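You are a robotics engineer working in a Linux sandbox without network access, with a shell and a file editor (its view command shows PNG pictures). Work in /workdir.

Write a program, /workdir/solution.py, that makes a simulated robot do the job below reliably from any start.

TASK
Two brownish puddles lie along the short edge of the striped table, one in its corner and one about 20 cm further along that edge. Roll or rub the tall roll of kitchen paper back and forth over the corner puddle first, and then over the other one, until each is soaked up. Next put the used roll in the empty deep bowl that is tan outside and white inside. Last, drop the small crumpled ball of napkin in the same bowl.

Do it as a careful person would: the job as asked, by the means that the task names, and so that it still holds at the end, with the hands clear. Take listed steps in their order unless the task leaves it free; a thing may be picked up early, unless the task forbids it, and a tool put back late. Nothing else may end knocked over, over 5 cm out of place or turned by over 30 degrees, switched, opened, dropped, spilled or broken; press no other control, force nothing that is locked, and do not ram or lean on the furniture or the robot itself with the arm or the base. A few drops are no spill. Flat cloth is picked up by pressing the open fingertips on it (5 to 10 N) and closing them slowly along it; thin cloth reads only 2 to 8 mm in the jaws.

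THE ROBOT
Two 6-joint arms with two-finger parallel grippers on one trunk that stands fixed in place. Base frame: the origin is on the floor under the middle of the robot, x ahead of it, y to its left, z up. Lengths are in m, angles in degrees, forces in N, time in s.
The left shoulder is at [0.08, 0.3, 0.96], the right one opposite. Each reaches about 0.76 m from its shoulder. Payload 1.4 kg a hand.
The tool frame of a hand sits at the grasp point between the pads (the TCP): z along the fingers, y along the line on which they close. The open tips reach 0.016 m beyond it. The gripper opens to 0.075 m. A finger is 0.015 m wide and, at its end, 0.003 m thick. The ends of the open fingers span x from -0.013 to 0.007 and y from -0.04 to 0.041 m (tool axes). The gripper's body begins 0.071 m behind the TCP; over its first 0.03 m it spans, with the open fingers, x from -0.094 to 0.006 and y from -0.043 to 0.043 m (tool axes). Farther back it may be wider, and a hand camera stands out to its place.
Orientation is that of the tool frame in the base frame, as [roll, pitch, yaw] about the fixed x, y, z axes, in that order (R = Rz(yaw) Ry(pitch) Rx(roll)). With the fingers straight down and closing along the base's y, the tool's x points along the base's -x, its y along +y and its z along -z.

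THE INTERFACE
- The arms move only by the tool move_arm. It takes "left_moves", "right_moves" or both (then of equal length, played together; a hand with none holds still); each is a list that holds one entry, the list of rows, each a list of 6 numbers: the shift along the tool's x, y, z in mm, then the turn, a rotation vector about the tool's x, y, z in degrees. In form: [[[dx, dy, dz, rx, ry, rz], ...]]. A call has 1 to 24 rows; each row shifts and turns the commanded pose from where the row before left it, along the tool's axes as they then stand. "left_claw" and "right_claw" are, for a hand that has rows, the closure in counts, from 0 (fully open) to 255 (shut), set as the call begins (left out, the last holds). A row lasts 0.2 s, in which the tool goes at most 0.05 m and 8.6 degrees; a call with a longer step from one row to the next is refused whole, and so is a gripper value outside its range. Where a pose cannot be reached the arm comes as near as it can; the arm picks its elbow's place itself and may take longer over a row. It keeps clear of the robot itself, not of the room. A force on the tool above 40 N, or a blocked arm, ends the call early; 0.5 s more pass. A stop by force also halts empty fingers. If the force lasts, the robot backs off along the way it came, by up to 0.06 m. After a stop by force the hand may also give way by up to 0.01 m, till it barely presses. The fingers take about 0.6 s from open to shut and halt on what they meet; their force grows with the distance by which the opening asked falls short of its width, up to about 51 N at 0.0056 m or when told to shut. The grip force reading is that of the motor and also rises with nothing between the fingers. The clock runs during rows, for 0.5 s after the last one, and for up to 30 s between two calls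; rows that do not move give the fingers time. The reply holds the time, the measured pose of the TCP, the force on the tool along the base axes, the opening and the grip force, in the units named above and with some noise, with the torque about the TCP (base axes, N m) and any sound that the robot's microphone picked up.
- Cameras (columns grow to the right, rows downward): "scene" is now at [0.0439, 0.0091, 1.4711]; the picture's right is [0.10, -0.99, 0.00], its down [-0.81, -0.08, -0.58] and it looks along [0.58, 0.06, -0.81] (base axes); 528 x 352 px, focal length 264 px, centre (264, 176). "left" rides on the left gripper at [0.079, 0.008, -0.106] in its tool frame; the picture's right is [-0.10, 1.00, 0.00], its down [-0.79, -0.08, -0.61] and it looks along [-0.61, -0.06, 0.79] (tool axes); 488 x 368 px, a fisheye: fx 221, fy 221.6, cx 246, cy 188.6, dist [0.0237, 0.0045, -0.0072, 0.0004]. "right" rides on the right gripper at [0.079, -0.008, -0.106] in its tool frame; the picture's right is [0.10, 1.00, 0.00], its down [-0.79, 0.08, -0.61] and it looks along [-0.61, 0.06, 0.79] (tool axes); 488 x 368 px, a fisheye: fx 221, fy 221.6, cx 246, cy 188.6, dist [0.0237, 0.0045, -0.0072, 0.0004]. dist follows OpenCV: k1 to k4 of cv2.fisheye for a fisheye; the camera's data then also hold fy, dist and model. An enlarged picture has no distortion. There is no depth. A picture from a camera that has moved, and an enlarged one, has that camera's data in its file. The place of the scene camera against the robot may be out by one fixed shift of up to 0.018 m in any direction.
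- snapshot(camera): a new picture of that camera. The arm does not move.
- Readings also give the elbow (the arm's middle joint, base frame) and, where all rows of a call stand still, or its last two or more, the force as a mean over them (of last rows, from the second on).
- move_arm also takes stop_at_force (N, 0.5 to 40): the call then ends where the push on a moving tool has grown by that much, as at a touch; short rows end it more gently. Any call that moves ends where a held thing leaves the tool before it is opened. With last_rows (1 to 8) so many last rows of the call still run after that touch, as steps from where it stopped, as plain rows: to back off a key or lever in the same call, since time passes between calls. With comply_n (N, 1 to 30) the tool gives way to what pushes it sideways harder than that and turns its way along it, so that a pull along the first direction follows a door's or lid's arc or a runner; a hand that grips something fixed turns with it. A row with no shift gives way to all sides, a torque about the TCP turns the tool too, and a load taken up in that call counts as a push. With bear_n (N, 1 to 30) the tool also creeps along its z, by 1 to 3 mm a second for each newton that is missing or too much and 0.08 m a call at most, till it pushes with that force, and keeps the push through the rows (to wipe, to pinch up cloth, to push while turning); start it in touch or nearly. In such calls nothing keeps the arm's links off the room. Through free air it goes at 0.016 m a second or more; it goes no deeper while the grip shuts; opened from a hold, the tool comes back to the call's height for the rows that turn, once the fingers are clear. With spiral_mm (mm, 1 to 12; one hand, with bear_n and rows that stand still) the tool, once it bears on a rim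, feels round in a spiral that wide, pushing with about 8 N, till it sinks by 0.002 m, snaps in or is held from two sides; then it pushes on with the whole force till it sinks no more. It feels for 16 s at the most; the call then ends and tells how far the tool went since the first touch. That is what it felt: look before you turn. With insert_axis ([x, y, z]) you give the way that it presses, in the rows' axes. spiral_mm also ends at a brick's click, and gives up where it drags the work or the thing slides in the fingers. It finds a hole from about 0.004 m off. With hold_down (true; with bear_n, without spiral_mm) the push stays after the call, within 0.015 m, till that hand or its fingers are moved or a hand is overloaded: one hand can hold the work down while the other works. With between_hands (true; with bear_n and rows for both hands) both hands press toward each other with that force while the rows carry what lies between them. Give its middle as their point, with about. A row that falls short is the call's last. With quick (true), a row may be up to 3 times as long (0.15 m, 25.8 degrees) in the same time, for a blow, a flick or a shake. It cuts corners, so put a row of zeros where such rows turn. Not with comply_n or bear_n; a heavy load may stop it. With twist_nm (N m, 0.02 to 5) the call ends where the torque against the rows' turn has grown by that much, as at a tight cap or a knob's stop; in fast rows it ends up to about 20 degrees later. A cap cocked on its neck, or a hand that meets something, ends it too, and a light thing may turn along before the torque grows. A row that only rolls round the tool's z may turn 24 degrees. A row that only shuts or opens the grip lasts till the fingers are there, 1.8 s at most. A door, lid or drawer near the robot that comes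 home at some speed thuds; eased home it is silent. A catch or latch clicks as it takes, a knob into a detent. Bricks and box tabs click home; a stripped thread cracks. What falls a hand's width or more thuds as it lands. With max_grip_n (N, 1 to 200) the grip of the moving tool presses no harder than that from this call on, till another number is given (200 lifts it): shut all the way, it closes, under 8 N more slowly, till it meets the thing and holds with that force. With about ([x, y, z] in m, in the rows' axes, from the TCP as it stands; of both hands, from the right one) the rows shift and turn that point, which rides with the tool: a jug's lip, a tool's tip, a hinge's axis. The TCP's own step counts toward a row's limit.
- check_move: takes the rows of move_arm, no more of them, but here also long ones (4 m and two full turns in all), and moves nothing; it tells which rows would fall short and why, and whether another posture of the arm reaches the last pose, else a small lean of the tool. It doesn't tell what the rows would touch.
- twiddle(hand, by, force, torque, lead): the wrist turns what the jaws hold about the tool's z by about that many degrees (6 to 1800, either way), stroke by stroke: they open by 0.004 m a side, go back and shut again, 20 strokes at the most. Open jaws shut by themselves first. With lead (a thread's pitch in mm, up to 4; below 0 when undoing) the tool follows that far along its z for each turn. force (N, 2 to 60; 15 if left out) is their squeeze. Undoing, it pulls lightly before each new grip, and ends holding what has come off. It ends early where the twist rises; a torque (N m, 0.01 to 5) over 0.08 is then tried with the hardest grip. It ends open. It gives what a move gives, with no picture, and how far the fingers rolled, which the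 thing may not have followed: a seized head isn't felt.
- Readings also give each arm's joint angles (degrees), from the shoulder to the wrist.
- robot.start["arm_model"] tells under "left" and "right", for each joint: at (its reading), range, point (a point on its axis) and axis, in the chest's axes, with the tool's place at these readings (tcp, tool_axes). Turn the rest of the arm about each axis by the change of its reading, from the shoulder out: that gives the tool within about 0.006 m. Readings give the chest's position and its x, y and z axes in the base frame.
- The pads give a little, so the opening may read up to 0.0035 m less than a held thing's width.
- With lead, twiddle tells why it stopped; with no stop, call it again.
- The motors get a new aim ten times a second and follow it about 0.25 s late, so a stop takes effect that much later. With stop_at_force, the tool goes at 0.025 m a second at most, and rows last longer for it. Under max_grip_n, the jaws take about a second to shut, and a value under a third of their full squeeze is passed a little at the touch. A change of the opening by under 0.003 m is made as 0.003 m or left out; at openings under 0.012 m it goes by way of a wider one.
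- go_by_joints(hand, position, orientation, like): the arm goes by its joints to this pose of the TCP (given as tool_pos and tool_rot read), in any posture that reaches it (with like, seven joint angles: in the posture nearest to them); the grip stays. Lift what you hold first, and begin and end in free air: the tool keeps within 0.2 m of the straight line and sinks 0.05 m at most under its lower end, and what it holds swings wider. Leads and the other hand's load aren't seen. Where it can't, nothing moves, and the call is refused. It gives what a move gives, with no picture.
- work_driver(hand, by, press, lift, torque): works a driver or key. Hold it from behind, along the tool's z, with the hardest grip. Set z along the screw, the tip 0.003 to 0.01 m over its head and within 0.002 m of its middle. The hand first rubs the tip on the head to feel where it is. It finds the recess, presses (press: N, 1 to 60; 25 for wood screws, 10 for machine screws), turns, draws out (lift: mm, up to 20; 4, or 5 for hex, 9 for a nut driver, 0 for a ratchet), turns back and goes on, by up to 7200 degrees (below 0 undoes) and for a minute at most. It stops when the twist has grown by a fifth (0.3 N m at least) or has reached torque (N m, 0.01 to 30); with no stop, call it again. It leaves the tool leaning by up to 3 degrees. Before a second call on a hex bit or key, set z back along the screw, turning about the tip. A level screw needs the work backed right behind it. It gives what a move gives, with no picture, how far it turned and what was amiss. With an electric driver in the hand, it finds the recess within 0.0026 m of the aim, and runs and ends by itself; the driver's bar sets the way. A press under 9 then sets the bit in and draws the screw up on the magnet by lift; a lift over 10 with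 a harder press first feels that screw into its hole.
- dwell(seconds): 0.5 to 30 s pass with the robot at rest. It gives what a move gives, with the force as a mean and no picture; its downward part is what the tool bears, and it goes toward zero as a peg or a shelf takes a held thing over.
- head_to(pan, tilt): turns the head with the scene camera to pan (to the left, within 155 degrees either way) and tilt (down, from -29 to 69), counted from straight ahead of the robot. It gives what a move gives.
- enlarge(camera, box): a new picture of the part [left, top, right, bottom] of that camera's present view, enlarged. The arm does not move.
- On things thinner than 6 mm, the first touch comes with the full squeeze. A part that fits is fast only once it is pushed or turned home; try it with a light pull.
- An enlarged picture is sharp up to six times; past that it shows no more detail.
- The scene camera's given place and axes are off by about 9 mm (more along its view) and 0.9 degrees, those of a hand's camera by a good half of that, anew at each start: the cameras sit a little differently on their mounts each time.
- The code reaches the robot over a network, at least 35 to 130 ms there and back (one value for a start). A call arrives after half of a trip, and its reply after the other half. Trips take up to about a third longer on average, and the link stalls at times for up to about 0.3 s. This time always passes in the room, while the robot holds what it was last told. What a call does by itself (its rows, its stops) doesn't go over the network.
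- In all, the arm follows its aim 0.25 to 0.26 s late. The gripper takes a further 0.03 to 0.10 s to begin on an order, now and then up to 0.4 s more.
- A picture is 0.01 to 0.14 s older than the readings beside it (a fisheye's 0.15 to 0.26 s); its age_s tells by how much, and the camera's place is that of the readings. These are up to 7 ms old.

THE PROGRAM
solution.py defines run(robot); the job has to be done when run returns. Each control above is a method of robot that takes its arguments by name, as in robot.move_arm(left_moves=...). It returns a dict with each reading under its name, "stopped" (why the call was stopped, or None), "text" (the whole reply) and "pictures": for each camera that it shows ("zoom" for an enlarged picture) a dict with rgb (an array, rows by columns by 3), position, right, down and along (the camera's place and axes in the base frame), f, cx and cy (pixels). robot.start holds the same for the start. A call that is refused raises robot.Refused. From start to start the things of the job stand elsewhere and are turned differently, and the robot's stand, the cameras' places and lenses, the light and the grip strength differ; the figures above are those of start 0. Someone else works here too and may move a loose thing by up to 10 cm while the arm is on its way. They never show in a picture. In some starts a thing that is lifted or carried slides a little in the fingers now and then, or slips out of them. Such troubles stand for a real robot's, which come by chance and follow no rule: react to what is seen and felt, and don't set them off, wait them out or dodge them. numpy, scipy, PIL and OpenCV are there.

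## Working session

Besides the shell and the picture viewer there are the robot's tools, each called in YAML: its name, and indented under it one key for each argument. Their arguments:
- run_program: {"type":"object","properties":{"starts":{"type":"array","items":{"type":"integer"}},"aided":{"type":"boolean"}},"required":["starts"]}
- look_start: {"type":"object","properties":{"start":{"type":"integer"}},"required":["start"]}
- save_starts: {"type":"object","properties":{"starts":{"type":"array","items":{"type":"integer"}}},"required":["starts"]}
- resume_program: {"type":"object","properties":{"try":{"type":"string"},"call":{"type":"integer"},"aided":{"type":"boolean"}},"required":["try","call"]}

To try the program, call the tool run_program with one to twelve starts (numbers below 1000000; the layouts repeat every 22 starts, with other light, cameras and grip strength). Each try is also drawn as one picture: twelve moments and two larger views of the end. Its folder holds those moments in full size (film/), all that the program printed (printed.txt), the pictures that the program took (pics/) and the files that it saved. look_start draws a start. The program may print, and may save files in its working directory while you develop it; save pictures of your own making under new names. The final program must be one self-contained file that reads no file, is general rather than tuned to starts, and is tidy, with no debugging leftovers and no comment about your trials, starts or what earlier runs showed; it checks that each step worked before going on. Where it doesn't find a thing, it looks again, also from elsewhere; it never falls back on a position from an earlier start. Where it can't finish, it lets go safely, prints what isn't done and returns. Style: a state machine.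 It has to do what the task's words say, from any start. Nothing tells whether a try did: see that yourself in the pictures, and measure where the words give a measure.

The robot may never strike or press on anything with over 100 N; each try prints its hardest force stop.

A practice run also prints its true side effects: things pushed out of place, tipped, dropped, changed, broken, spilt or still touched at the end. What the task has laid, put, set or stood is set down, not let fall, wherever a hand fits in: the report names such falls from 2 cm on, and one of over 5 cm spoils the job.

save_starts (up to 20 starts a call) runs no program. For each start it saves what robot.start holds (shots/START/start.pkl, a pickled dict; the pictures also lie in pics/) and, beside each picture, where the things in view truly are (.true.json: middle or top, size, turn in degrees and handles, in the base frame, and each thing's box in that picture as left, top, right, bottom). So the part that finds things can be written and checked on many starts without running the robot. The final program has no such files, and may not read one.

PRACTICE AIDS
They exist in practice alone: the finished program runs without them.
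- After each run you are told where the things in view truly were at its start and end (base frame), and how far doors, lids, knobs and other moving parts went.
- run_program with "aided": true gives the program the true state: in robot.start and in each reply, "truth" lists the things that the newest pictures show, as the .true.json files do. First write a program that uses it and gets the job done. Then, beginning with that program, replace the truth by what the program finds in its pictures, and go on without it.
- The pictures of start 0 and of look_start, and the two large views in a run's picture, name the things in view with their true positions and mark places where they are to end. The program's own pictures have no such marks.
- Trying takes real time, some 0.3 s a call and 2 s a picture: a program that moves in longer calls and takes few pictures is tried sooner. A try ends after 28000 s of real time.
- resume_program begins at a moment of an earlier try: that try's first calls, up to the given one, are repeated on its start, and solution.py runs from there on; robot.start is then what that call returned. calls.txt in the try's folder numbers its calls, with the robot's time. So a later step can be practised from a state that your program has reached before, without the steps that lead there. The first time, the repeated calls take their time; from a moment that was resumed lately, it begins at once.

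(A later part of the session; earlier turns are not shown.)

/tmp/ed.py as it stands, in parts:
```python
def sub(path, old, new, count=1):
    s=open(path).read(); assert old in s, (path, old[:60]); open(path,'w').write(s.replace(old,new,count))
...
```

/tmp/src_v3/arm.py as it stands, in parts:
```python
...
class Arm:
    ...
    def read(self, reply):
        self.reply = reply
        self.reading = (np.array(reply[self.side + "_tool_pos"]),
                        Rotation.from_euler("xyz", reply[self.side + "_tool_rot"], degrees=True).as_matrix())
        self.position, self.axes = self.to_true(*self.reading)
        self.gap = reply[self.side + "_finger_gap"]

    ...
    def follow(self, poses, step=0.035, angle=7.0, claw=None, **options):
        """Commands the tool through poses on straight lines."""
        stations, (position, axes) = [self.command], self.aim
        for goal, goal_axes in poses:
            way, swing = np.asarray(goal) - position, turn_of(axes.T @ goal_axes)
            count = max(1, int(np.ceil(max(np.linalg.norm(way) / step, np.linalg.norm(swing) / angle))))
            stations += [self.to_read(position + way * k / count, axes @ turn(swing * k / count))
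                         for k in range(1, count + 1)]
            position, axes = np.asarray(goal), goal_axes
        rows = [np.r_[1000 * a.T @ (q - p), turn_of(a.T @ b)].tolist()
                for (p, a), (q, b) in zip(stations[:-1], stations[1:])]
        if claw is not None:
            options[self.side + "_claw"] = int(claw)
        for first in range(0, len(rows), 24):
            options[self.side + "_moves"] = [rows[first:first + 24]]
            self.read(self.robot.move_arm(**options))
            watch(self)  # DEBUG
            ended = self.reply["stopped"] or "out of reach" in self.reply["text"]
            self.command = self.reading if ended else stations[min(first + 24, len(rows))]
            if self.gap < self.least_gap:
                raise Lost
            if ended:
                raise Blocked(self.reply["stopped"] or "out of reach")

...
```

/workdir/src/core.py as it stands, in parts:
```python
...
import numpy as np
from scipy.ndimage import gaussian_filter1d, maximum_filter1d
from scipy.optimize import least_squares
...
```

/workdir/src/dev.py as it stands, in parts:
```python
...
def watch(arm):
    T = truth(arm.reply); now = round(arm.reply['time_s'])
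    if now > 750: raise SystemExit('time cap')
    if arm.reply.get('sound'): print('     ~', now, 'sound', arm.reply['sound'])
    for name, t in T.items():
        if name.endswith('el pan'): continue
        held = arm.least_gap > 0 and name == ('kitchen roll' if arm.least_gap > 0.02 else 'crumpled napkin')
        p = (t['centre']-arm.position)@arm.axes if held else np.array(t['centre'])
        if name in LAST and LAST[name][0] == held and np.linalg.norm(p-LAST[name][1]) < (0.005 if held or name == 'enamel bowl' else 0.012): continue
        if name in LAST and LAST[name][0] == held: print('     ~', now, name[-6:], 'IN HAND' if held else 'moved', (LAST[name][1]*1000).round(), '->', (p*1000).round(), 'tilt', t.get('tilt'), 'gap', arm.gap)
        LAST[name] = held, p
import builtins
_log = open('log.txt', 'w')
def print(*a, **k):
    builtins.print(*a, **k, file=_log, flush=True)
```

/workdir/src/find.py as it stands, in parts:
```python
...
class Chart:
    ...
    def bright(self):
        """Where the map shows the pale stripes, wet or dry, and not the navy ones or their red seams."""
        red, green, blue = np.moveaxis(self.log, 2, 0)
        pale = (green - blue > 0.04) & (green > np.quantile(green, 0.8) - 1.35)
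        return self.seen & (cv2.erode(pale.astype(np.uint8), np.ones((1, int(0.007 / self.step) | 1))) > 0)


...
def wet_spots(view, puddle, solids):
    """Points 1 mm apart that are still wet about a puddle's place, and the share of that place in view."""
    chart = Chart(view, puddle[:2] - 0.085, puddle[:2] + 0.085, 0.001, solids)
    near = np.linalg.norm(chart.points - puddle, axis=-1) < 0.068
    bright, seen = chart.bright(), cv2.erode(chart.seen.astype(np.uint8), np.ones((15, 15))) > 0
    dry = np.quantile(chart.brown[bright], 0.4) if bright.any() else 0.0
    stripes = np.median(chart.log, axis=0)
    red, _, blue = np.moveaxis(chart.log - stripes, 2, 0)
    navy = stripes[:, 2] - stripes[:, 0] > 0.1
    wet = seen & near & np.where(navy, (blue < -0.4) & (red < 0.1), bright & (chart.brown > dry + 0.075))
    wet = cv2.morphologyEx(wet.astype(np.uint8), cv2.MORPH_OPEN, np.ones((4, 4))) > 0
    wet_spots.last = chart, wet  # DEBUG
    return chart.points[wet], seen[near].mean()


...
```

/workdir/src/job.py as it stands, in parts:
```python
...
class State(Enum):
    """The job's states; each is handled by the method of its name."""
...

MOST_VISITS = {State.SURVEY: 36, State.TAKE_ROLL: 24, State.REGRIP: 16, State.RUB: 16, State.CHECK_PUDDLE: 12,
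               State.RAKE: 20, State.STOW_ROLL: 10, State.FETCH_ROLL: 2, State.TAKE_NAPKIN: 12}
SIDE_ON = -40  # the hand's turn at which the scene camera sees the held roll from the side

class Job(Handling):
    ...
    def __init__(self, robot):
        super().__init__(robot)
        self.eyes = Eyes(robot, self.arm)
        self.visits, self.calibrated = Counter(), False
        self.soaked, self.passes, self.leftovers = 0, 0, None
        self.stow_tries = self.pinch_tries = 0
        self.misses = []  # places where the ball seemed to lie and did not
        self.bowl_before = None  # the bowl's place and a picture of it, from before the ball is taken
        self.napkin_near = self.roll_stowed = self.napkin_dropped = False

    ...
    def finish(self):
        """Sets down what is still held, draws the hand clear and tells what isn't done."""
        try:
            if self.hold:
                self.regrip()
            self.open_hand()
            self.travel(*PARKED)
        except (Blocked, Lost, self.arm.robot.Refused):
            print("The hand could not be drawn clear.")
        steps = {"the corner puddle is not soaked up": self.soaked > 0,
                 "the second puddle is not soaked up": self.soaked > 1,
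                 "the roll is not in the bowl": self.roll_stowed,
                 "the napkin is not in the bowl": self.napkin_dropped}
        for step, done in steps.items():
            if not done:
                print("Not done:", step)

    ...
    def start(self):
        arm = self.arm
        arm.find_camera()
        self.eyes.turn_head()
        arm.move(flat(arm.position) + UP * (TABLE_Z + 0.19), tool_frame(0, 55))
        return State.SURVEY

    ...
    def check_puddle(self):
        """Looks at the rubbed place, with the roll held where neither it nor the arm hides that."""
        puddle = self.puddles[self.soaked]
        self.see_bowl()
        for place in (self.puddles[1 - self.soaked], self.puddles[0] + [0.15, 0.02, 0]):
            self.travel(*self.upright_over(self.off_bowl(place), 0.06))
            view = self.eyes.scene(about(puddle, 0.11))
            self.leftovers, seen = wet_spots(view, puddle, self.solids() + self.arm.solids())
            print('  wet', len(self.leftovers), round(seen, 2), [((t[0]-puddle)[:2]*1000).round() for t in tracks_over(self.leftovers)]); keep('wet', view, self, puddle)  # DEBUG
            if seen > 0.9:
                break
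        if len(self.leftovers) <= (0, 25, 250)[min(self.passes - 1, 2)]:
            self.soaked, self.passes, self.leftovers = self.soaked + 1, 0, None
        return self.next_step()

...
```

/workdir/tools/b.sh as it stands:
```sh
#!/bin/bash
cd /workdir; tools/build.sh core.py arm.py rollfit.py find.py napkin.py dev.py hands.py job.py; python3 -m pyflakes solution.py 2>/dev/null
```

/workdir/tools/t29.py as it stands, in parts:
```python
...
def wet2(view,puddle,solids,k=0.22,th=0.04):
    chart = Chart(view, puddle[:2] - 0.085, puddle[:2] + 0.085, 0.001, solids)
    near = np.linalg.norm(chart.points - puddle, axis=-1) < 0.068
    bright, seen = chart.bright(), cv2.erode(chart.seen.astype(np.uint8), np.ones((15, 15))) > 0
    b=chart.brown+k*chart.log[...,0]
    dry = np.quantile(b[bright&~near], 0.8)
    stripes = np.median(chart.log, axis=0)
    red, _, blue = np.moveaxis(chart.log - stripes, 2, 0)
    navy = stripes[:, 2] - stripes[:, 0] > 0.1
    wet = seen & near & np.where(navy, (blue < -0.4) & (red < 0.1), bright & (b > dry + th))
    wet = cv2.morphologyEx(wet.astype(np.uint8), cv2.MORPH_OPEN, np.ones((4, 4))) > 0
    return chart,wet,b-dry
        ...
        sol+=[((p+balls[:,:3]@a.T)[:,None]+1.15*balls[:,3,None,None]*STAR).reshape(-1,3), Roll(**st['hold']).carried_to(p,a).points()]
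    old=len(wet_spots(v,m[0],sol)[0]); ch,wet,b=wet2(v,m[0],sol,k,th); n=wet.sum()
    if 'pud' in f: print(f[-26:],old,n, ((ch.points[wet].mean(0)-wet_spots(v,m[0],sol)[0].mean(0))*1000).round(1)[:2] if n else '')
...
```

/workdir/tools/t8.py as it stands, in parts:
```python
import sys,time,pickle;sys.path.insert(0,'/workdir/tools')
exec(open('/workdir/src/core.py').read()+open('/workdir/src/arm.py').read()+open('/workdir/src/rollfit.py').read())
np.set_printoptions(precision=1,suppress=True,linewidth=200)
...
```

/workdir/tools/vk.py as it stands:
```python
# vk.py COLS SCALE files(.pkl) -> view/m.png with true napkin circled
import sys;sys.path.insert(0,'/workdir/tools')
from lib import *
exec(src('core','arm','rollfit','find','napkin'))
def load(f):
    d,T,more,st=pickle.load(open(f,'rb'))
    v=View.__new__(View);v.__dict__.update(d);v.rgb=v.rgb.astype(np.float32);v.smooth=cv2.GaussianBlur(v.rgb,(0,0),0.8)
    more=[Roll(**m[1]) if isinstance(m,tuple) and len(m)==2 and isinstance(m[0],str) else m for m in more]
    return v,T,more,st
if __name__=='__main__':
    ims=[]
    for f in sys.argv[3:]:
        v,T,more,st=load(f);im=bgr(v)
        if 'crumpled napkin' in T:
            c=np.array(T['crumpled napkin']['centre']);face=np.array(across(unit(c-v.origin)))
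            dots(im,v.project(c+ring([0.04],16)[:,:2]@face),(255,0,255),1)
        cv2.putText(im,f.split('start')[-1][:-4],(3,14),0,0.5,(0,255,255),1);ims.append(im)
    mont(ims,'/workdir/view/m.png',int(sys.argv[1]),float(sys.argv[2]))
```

View /workdir/view/m.png

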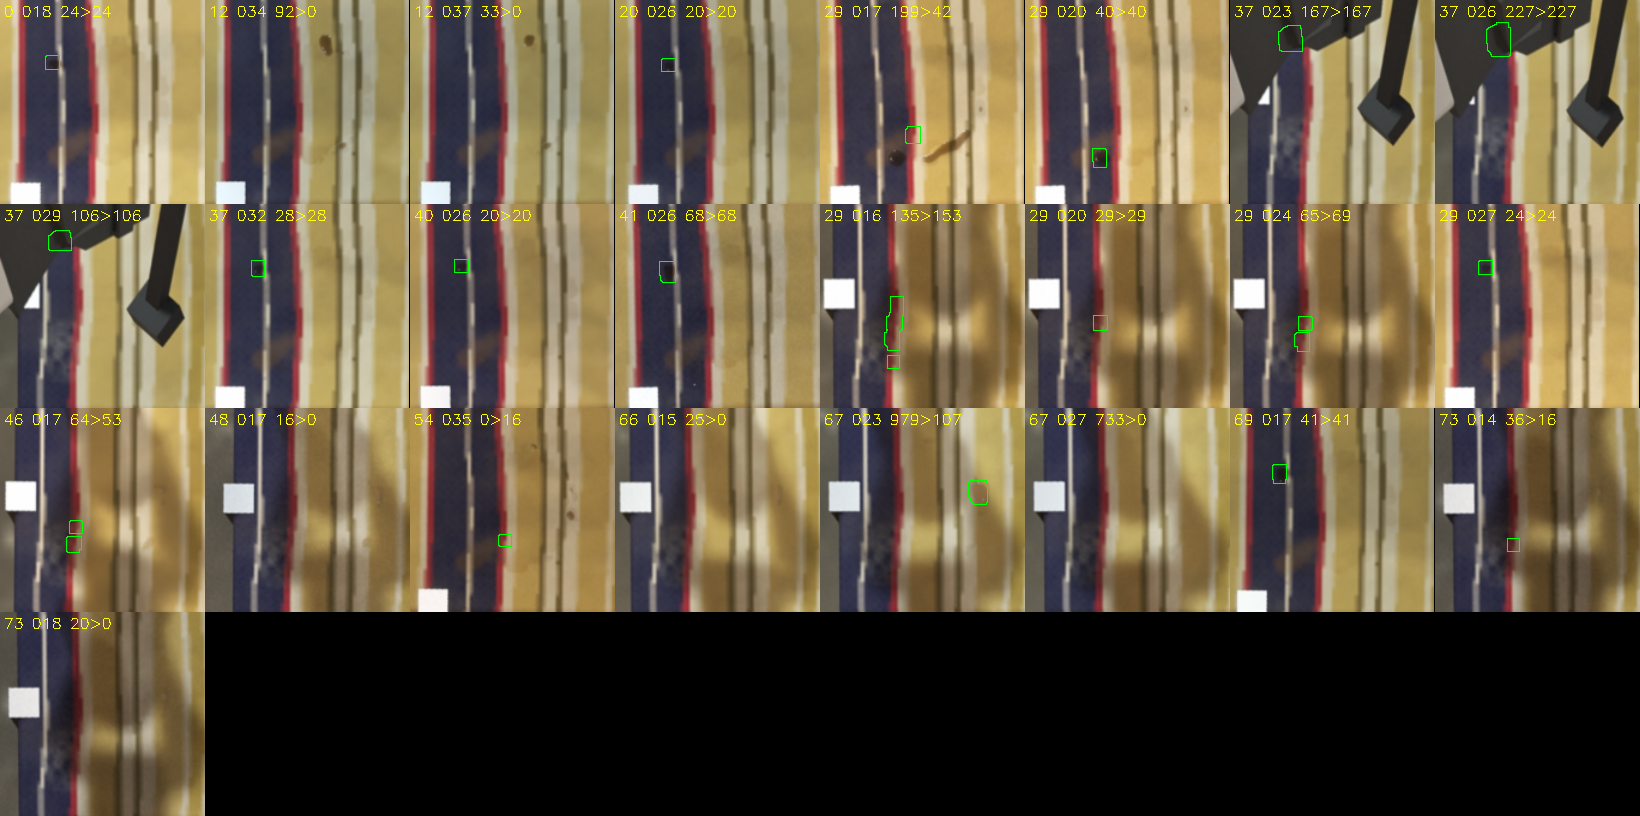

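```bash
cd /workdir/tools; python3 - <<'E'
s=open('t29.py').read()
a=s.index("    stripes = np.median"); b=s.index("    wet = cv2.morph")
s=s[:a]+'''    from scipy.ndimage import median_filter
    stripes = median_filter(chart.log, size=(45, 1, 1), mode='mirror')
    red, green, blue = np.moveaxis(chart.log - stripes, 2, 0)
    navy = stripes[..., 2] - stripes[..., 0] > 0.1
    drops = np.where(navy, (blue < -0.4) & (red < 0.1), bright & (chart.brown - median_filter(chart.brown, size=(45, 1), mode='mirror') > 0.07))
    wet = seen & near & (drops | bright & (b > dry + th))
'''+s[b:]
open('t29.py','w').write(s)
E
python3 t29.py wet 0.2 0.035; cp ../view/m.png ../view/m1.png; python3 t29.py '?pud' 0.2 0.035 | paste - - 
```

```text
31
/027_start29/v003_spud.pkl 4978 5077 [0.3 0.9]	/027_start29/v005_hpud.pkl 4720 4963 [ 0.1 -0.4]
/027_start43/v003_spud.pkl 4439 4750 [-0.   0.1]	/027_start43/v005_hpud.pkl 2267 4498 [ 0.7 -5. ]
/027_start46/v003_spud.pkl 5143 5241 [0.5 0.4]	/027_start46/v005_hpud.pkl 4522 5024 [ 0.5 -1. ]
/027_start52/v003_spud.pkl 4923 5157 [0.4 0.7]	/027_start52/v005_hpud.pkl 4195 5025 [ 0.4 -1.9]
/027_start54/v003_spud.pkl 5170 5227 [0.2 0. ]	/027_start54/v005_hpud.pkl 4653 5028 [ 0.2 -0.9]
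/027_start55/v003_spud.pkl 4710 4983 [0.2 1.1]	/027_start55/v005_hpud.pkl 4111 4625 [ 0.9 -0.3]
/027_start61/v003_spud.pkl 4544 4577 [-0.   1.2]	/027_start61/v005_hpud.pkl 4410 4651 [ 0.2 -0.8]
/027_start65/v003_spud.pkl 4822 4950 [0.3 0.4]	/027_start65/v005_hpud.pkl 3858 4922 [-0.3 -3.3]
/028_start65/v003_spud.pkl 4796 4937 [0.2 0.5]	/028_start65/v005_hpud.pkl 3767 4892 [-0.3 -3.5]
/028_start66/v003_spud.pkl 4954 5249 [0.5 0.9]	/028_start66/v005_hpud.pkl 3737 4815 [ 0.9 -1.2]
/028_start67/v003_spud.pkl 4231 4686 [0.7 0.8]	/028_start67/v005_hpud.pkl 2246 3830 [ 2.6 -4.1]
/028_start68/v003_spud.pkl 4879 5022 [0.3 0.5]	/028_start68/v005_hpud.pkl 4621 5086 [ 0.4 -0.9]
/028_start69/v003_spud.pkl 4886 5082 [0.4 0.5]	/028_start69/v005_hpud.pkl 4125 5026 [ 0.4 -1.8]
/028_start70/v003_spud.pkl 3279 3437 [0.9 1.2]	/028_start70/v005_hpud.pkl 2801 3656 [ 1.1 -0.9]
/028_start73/v003_spud.pkl 4803 4981 [0.4 0.8]	/028_start73/v005_hpud.pkl 3550 4613 [-0.3 -1.5]
/028_start76/v003_spud.pkl 4844 5088 [0.1 0.2]	/028_start76/v005_hpud.pkl 3436 4732 [ 0.2 -3.6]
/028_start77/v003_spud.pkl 4752 5052 [-0.4  0.6]	/028_start77/v005_hpud.pkl 4397 4868 [ 0.9 -0.2]
/028_start78/v003_spud.pkl 4640 4760 [0.1 0.5]	/028_start78/v005_hpud.pkl 4805 5036 [ 0.3 -0.4]
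/028_start83/v003_spud.pkl 4912 5138 [-0.3  0.9]	/028_start83/v005_hpud.pkl 4483 4921 [-0.2 -1.3]
/028_start87/v003_spud.pkl 4762 4915 [0.1 0.3]	/028_start87/v005_hpud.pkl 3950 4909 [-0.4 -3. ]
40	
```

View /workdir/view/m1.png

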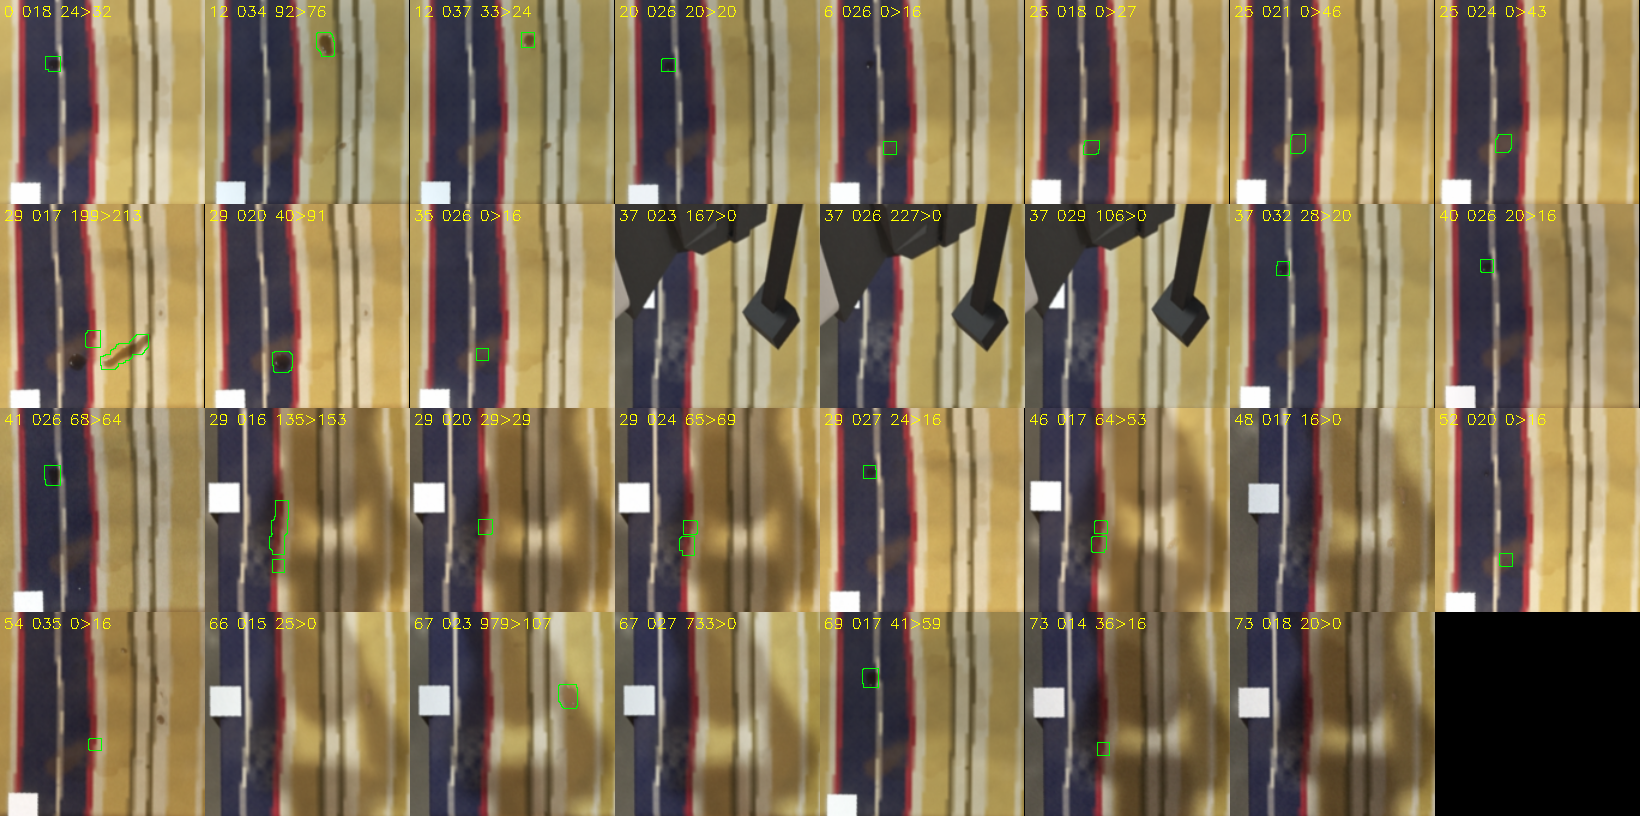

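```bash
cd /workdir; cat /tmp/ed.py; cp -r src /tmp/src_v4; python3 - <<'E'
import sys; sys.path.insert(0,'/tmp')
from ed import *
s=open('/workdir/src/find.py').read()
a=s.index("    dry = np.quantile(chart.brown[bright], 0.4)"); b=s.index("    wet = cv2.morph")
s=s[:a]+'''    tint = chart.brown + 0.2 * chart.log[..., 0]  # the same in the light as in the arm's shadow
    dry = np.quantile(tint[bright & ~near], 0.8) if (bright & ~near).any() else np.inf
    red, blue, brown = (image - median_filter(image, (45, 1), mode="mirror")
                        for image in (chart.log[..., 0], chart.log[..., 2], chart.brown))
    navy = np.median(chart.log[..., 2] - chart.log[..., 0], axis=0) > 0.1
    wet = seen & near & np.where(navy, (blue < -0.4) & (red < 0.1), bright & ((brown > 0.07) | (tint > dry + 0.035)))
'''+s[b:]
s=s.replace("pale = (green - blue > 0.04) & (green >","pale = (green - blue > 0.04) & (red - green < 0.6) & (green >")
open('/workdir/src/find.py','w').write(s)
s=open('/workdir/src/core.py').read()
s=s.replace("gaussian_filter1d, maximum_filter1d","gaussian_filter1d, maximum_filter1d, median_filter")
open('/workdir/src/core.py','w').write(s)
s=open('/workdir/tools/t29.py').read()
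s=s.replace("old=len(wet_spots(v,m[0],sol)[0]); ch,wet,b=wet2(v,m[0],sol,k,th); n=wet.sum()","old=0; wet_spots(v,m[0],sol); ch,wet=wet_spots.last; n=wet.sum()")
open('/workdir/tools/t29.py','w').write(s)
E
cd tools; python3 t29.py wet 0.2 0.035; cp ../view/m.png ../view/m1.png; python3 t29.py '?pud' 0.2 0.035 | awk '{printf "%s ", $3}'
```

```text
def sub(path, old, new, count=1):
    s=open(path).read(); assert old in s, (path, old[:60]); open(path,'w').write(s.replace(old,new,count))
def cut(path, start, end, new=''):
    s=open(path).read(); i=s.index(start); j=s.index(end,i) if end else len(s); open(path,'w').write(s[:i]+new+s[j:])
12
4989 4951 4698 4495 5197 5001 5070 5025 5210 5000 4869 4596 4493 4638 4881 4919 4873 4888 5168 4784 4624 3806 4922 5080 5013 5021 3415 3652 4891 4574 5028 4732 4990 4858 4715 5030 5035 4916 4865 4909  
```

View /workdir/view/m1.png

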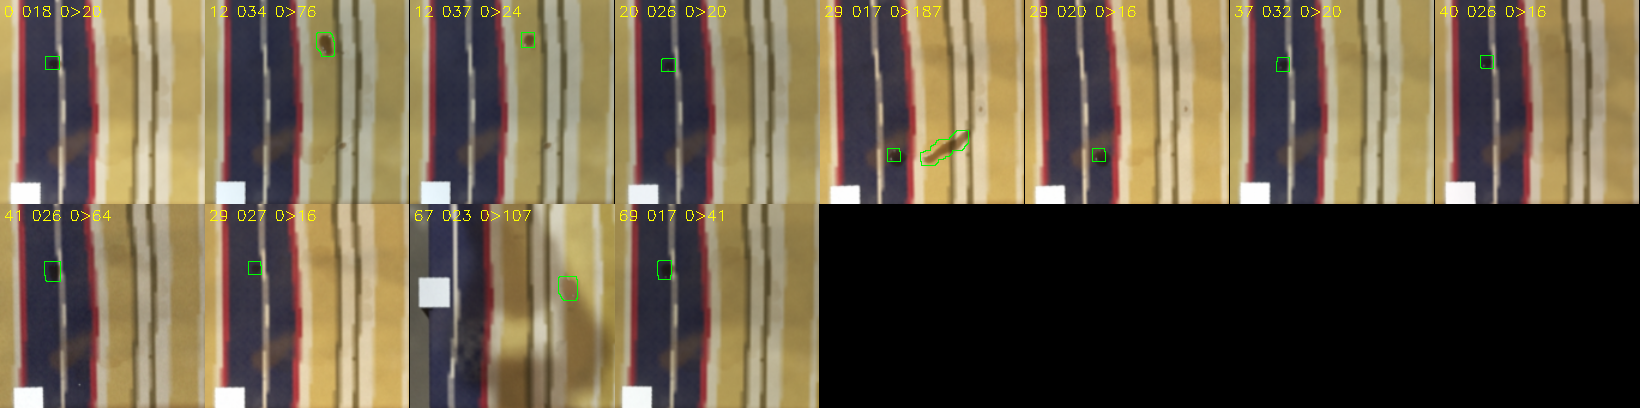

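```bash
cd /workdir; python3 - <<'E'
import sys; sys.path.insert(0,'/tmp')
from ed import *
J='/workdir/src/job.py'
sub(J,'''        if len(self.leftovers) <= (0, 25, 250)[min(self.passes - 1, 2)]:
            self.soaked, self.passes, self.leftovers = self.soaked + 1, 0, None
''','''        self.dry[self.rubbed] = len(self.leftovers) <= STRAY_SPOTS[self.passes - 1]
        if self.dry[self.rubbed] or self.passes == len(STRAY_SPOTS):
            self.rubbed, self.passes, self.leftovers = self.rubbed + 1, 0, None
''')
sub(J,'''        self.soaked, self.passes, self.leftovers = 0, 0, None
''','''        self.rubbed, self.dry = 0, [False, False]
        self.passes, self.leftovers = 0, None
''')
sub(J,'self.soaked > 0,','self.dry[0],'); sub(J,'self.soaked > 1,','self.dry[1],')
s=open(J).read().replace('self.soaked','self.rubbed')
s=s.replace('''SIDE_ON = -40''','''STRAY_SPOTS = (0, 25, 250, 250, 250)  # wet square millimetres that count as dry, pass by pass
SIDE_ON = -40''').replace('State.RUB: 16, State.CHECK_PUDDLE: 12','State.RUB: 20, State.CHECK_PUDDLE: 10')
open(J,'w').write(s)
E
tools/b.sh; grep -E "(n roll|l bowl) moved" runs/02[1-8]*/log.txt | cut -c6-140 | sed 's/  */ /g' | awk '{print}' | head -50
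```

```text
024_start10/log.txt: ~ 428 l bowl moved [ 590. -130. 915.] -> [ 573. -116. 915.] tilt 0 gap 0.0497
024_start10/log.txt: ~ 488 l bowl moved [ 573. -116. 915.] -> [554. -98. 915.] tilt 0 gap 0.0497
024_start10/log.txt: ~ 873 l bowl moved [554. -98. 915.] -> [538. -85. 915.] tilt 0 gap 0.0529
024_start19/log.txt: ~ 283 l bowl moved [ 590. -130. 915.] -> [539. -77. 915.] tilt 0 gap 0.0493
025_start40/log.txt: ~ 226 n roll moved [ 522. -225. 957.] -> [ 532. -237. 953.] tilt 0 gap 0.075
026_start43/log.txt: ~ 363 n roll moved [ 570. -162. 957.] -> [ 585. -169. 953.] tilt 0 gap 0.075
026_start51/log.txt: ~ 257 n roll moved [ 467. -155. 957.] -> [ 453. -161. 955.] tilt 33 gap 0.075
028_start73/log.txt: ~ 226 n roll moved [ 492. -167. 955.] -> [ 497. -156. 954.] tilt 1 gap 0.075
```

```bash
cd /workdir; for f in runs/02[0-8]*/log.txt; do awk -v f=$f '/^[A-Z]/{s=$1} /napkin moved/{if (s!="RAKE" && s!="DROP_NAPKIN") print f, s, $0}' $f; done | sed 's/  */ /g' | cut -c6-150 | head -30; for f in runs/02[0-8]*/log.txt; do awk -v f=$f '/TROUBLE|sound/{print f, $0}' $f; done | sed 's/  */ /g' | cut -c6-170 | head -40; cat runs/026_start48/printed.txt | head; ls runs/026_start48 | grep -v pkl
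```

```text
020_start105/log.txt TROUBLE ~ 258 napkin moved [651. -56. 871.] -> [669. -25. 871.] tilt 46 gap 0.0
020_start17/log.txt TROUBLE ~ 208 napkin moved [671. -56. 871.] -> [660. -45. 871.] tilt 46 gap 0.0493
021_start103/log.txt TAKE_NAPKIN ~ 171 napkin moved [641. 19. 870.] -> [632. 27. 870.] tilt 2 gap 0.0244
021_start17/log.txt TAKE_NAPKIN ~ 413 napkin moved [583. -24. 870.] -> [571. -25. 871.] tilt 3 gap 0.0301
024_start19/log.txt TAKE_ROLL ~ 278 napkin moved [ 603. -153. 874.] -> [ 593. -182. 875.] tilt 79 gap 0.0493
024_start19/log.txt TAKE_ROLL ~ 283 napkin moved [ 593. -182. 875.] -> [ 547. -128. 875.] tilt 79 gap 0.0493
025_start35/log.txt TAKE_NAPKIN ~ 306 napkin moved [630. 36. 870.] -> [617. 31. 870.] tilt 0 gap 0.0
025_start36/log.txt TAKE_NAPKIN ~ 256 napkin moved [647. 53. 868.] -> [632. 55. 867.] tilt 138 gap 0.0
026_start48/log.txt TAKE_NAPKIN ~ 281 napkin moved [626. 34. 870.] -> [678. 2. 870.] tilt 0 gap 0.0
026_start61/log.txt TROUBLE ~ 159 napkin moved [ 692. -106. 870.] -> [683. -96. 870.] tilt 0 gap 0.0531
028_start78/log.txt TAKE_NAPKIN ~ 282 napkin moved [640. 16. 870.] -> [628. 21. 871.] tilt 5 gap 0.0234
020_start10/log.txt TROUBLE Lost() [0.622 0.105 1.141] time_s: 184.6 left_tool_pos: [0.6222, 0.1051, 1.1386] left_tool_rot: [-161.4, 74.9, 157.7] left_ft_force: [0.3
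020_start105/log.txt TROUBLE Blocked('stopped in row 1 (left hand): the arm was blocked; the commanded pose is now the measured one') [ 0.66 -0.063 1.068] time_s: 21
020_start105/log.txt TROUBLE Blocked('stopped in row 3 (left hand): the arm was blocked; the commanded pose is now the measured one') [ 0.663 -0.066 1.046] time_s: 2
020_start105/log.txt TROUBLE again Lost()
020_start105/log.txt TROUBLE Lost() [0.331 0.421 1.076] time_s: 262.1 left_tool_pos: [0.3229, 0.432, 1.1006] left_tool_rot: [174.7, 46.9, -162.3] left_ft_force: [-0.
020_start17/log.txt TROUBLE Blocked('stopped in row 1 (left hand): the arm was blocked; the commanded pose is now the measured one') [ 0.677 -0.055 1.065] time_s: 16
020_start17/log.txt TROUBLE Blocked('stopped in row 1 (left hand): the arm was blocked; the commanded pose is now the measured one') [ 0.677 -0.056 1.07 ] time_s: 17
020_start17/log.txt TROUBLE Blocked('stopped in row 1 (left hand): the arm was blocked; the commanded pose is now the measured one') [ 0.677 -0.055 1.068] time_s: 19
020_start17/log.txt TROUBLE Blocked('stopped in row 1 (left hand): the arm was blocked; the commanded pose is now the measured one') [ 0.674 -0.053 1.061] time_s: 20
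020_start17/log.txt TROUBLE Blocked('stopped in row 1 (left hand): the arm was blocked; the commanded pose is now the measured one') [ 0.668 -0.05 1.064] time_s: 219
020_start17/log.txt TROUBLE Blocked('stopped in row 1 (left hand): the arm was blocked; the commanded pose is now the measured one') [ 0.666 -0.052 1.042] time_s: 27
020_start17/log.txt TROUBLE Blocked('stopped in row 3 (left hand): the arm was blocked; the commanded pose is now the measured one') [ 0.667 -0.053 1.042] time_s: 35
021_start105/log.txt TROUBLE Blocked('stopped in row 1 (left hand): the arm was blocked; the commanded pose is now the measured one') [ 0.67 -0.114 1.061] time_s: 19
021_start105/log.txt TROUBLE Blocked('stopped in row 1 (left hand): the arm was blocked; the commanded pose is now the measured one') [ 0.653 -0.075 1.053] time_s: 2
021_start12/log.txt TROUBLE Lost() [ 0.563 -0.056 1.046] time_s: 130.0 left_tool_pos: [0.5634, -0.0556, 1.0436] left_tool_rot: [-177.2, 60.9, 148.6] left_ft_force: [
021_start12/log.txt TROUBLE Blocked('out of reach') [ 0.703 -0.045 0.929] time_s: 156.2 left_tool_pos: [0.7038, -0.0442, 0.928] left_tool_rot: [-118.7, 25.1, -135.3]
021_start12/log.txt TROUBLE Blocked('out of reach') [ 0.701 -0.054 0.931] time_s: 180.5 left_tool_pos: [0.7017, -0.053, 0.9295] left_tool_rot: [-118.7, 25.0, -133.4]
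021_start12/log.txt TROUBLE Blocked('out of reach') [ 0.704 -0.05 0.929] time_s: 220.5 left_tool_pos: [0.7052, -0.0489, 0.9279] left_tool_rot: [-117.7, 25.6, -134.6]
021_start12/log.txt TROUBLE Blocked('out of reach') [ 0.702 -0.05 0.929] time_s: 246.9 left_tool_pos: [0.7034, -0.0495, 0.9279] left_tool_rot: [-117.9, 25.3, -135.1]
021_start12/log.txt TROUBLE Blocked('out of reach') [ 0.701 -0.052 0.927] time_s: 286.7 left_tool_pos: [0.7022, -0.0508, 0.9257] left_tool_rot: [-118.3, 25.2, -135.4
021_start12/log.txt TROUBLE Blocked('out of reach') [ 0.701 -0.05 0.927] time_s: 313.3 left_tool_pos: [0.7025, -0.0488, 0.9258] left_tool_rot: [-118.7, 25.5, -135.2]
021_start12/log.txt TROUBLE Blocked('out of reach') [ 0.698 -0.046 0.93 ] time_s: 336.6 left_tool_pos: [0.6988, -0.0457, 0.9287] left_tool_rot: [-120.6, 24.1, -134.5
021_start12/log.txt TROUBLE Blocked('out of reach') [ 0.691 -0.066 0.924] time_s: 363.5 left_tool_pos: [0.6918, -0.0654, 0.9227] left_tool_rot: [-120.3, 24.8, -134.8
021_start12/log.txt TROUBLE Blocked('out of reach') [ 0.704 -0.044 0.929] time_s: 390.0 left_tool_pos: [0.7051, -0.0437, 0.9281] left_tool_rot: [-118.5, 25.3, -134.9
021_start12/log.txt TROUBLE Blocked('out of reach') [ 0.7 -0.048 0.926] time_s: 417.5 left_tool_pos: [0.7007, -0.0468, 0.9249] left_tool_rot: [-119.7, 23.6, -134.6] 
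021_start12/log.txt TROUBLE Blocked('out of reach') [ 0.7 -0.045 0.927] time_s: 443.8 left_tool_pos: [0.7014, -0.0445, 0.926] left_tool_rot: [-120.3, 24.8, -134.2] l
021_start12/log.txt TROUBLE Blocked('out of reach') [ 0.7 -0.05 0.925] time_s: 469.0 left_tool_pos: [0.7009, -0.0497, 0.9237] left_tool_rot: [-118.9, 24.8, -135.7] l
021_start12/log.txt TROUBLE Blocked('out of reach') [ 0.703 -0.047 0.931] time_s: 497.1 left_tool_pos: [0.7039, -0.046, 0.9295] left_tool_rot: [-118.0, 25.2, -135.6]
021_start12/log.txt TROUBLE Blocked('out of reach') [ 0.702 -0.044 0.929] time_s: 523.9 left_tool_pos: [0.7028, -0.0437, 0.9275] left_tool_rot: [-119.6, 24.2, -133.9
021_start12/log.txt TROUBLE Blocked('out of reach') [ 0.702 -0.049 0.929] time_s: 592.5 left_tool_pos: [0.7036, -0.0479, 0.9273] left_tool_rot: [-118.3, 25.5, -134.9
021_start12/log.txt TROUBLE Blocked('out of reach') [ 0.702 -0.045 0.926] time_s: 617.2 left_tool_pos: [0.7036, -0.0438, 0.9248] left_tool_rot: [-118.7, 25.2, -135.8
021_start12/log.txt TROUBLE Blocked('out of reach') [ 0.701 -0.05 0.926] time_s: 644.8 left_tool_pos: [0.7025, -0.0491, 0.9246] left_tool_rot: [-118.6, 25.0, -135.0]
021_start12/log.txt TROUBLE Blocked('out of reach') [ 0.703 -0.051 0.93 ] time_s: 686.0 left_tool_pos: [0.704, -0.05, 0.9288] left_tool_rot: [-117.8, 25.5, -134.4] l
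021_start17/log.txt TROUBLE Blocked('stopped in row 1 (left hand): the arm was blocked; the commanded pose is now the measured one') [ 0.682 -0.061 1.064] time_s: 30
024_start10/log.txt TROUBLE Lost() [0.676 0.043 1.107] time_s: 304.1 left_tool_pos: [0.6767, 0.0432, 1.105] left_tool_rot: [-62.6, 84.1, -112.7] left_ft_force: [3.5,
026_start61/log.txt TROUBLE Blocked('stopped in row 3 (left hand): the arm was blocked; the commanded pose is now the measured one') [ 0.677 -0.11 1.025] time_s: 156
calls.txt
film
film.png
log.txt
pics
printed.txt
solution.py
```

```bash
cd /workdir; python3 - <<'E'
import sys; sys.path.insert(0,'/tmp')
from ed import *
sub('/workdir/src/arm.py','''            self.read(self.robot.move_arm(**options))
''','''            sabotage(self, options, step)  # DEBUG
            self.read(self.robot.move_arm(**options))
''')
sub('/workdir/src/dev.py','import builtins','''SLIP = {'on': True}
def sabotage(arm, options, step):
    if not SLIP['on'] or arm.least_gap < 0.02: return
    if 'n' not in SLIP:
        SLIP['n'] = np.random.default_rng(int(arm.robot.start['pictures']['scene']['rgb'].sum())).integers(1, 9)
    rows = options['left_moves'][0]
    if step < 0.02 or len(rows) < 4: return
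    SLIP['n'] -= 1
    if SLIP['n'] > 0: return
    SLIP['on'] = False
    k = len(rows) // 2
    arm.robot.move_arm(left_moves=[rows[:k]])
    arm.read(arm.robot.move_arm(left_moves=[rows[k:k + 2]], left_claw=0))
    arm.command = arm.reading
    print('SABOTAGE', arm.position, arm.axes[:, 2])
    raise Lost
import builtins''')
sub('/workdir/src/dev.py','now > 750','now > 600')
E
tools/b.sh; tools/lg.sh 024_start10 'standing|off |  bowl |puddles|napkin|near' | grep -A22 TROUBLE | head -40
```

```text
TROUBLE Lost() [0.676 0.043 1.107] time_s: 304.1 left_tool_pos: [0.6767, 0.0432, 1.105] left_tool_rot: [-62.6, 84.1, -112.7] left_ft_force: [3.5, -0.6, 1.3] left_ft_torque: [-0.03, 0.03
SURVEY 308
 bowl [0.592 -0.124 0.85] 0.91 err [2 6]
 roll in bowl [0.623 -0.138 0.959] [0.312 -0.139 0.94] 0.57 err [-23 -187]
 see roll [0.647 0.055 0.949] [-0.002 0.01 1] 0.48 err [1 6]
TAKE_ROLL 312
 plan [0 0 1] [0.629 -0.663 -0.407] pitch 24 spare 0.019
 flap err (-15, 0) bearing 8
 sunk True [1.2 -1.5 0.3]
 true [0.646, 0.049, 0.949] tilt 0 in hand [68.9 3.1 28.1]
 hold [69.5 2.1 28.2] 0.0502
RAKE 341
 see hold -0.5 0.16
 check hold -1 pitch 25 depth 31 True err [0 2 -4]
 see bowl [0.592 -0.125 0.85] 0.89 err [2 5]
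 rake [20 0.06 -30 0.015 0.011 0.051]
 check hold 0 pitch 25 depth 30 True err [3 -4 -1]
 ~ 356 IN HAND [68 0 28] -> [72 1 24] tilt 21 gap 0.05
RAKE 364
 tight way 0.01 0.001
 ~ 367 IN HAND [72 1 24] -> [67 -0 25] tilt 2 gap 0.0497
 see hold 0.4 0.23
 check hold 1 pitch 25 depth 31 True err [3 1 -4]
```

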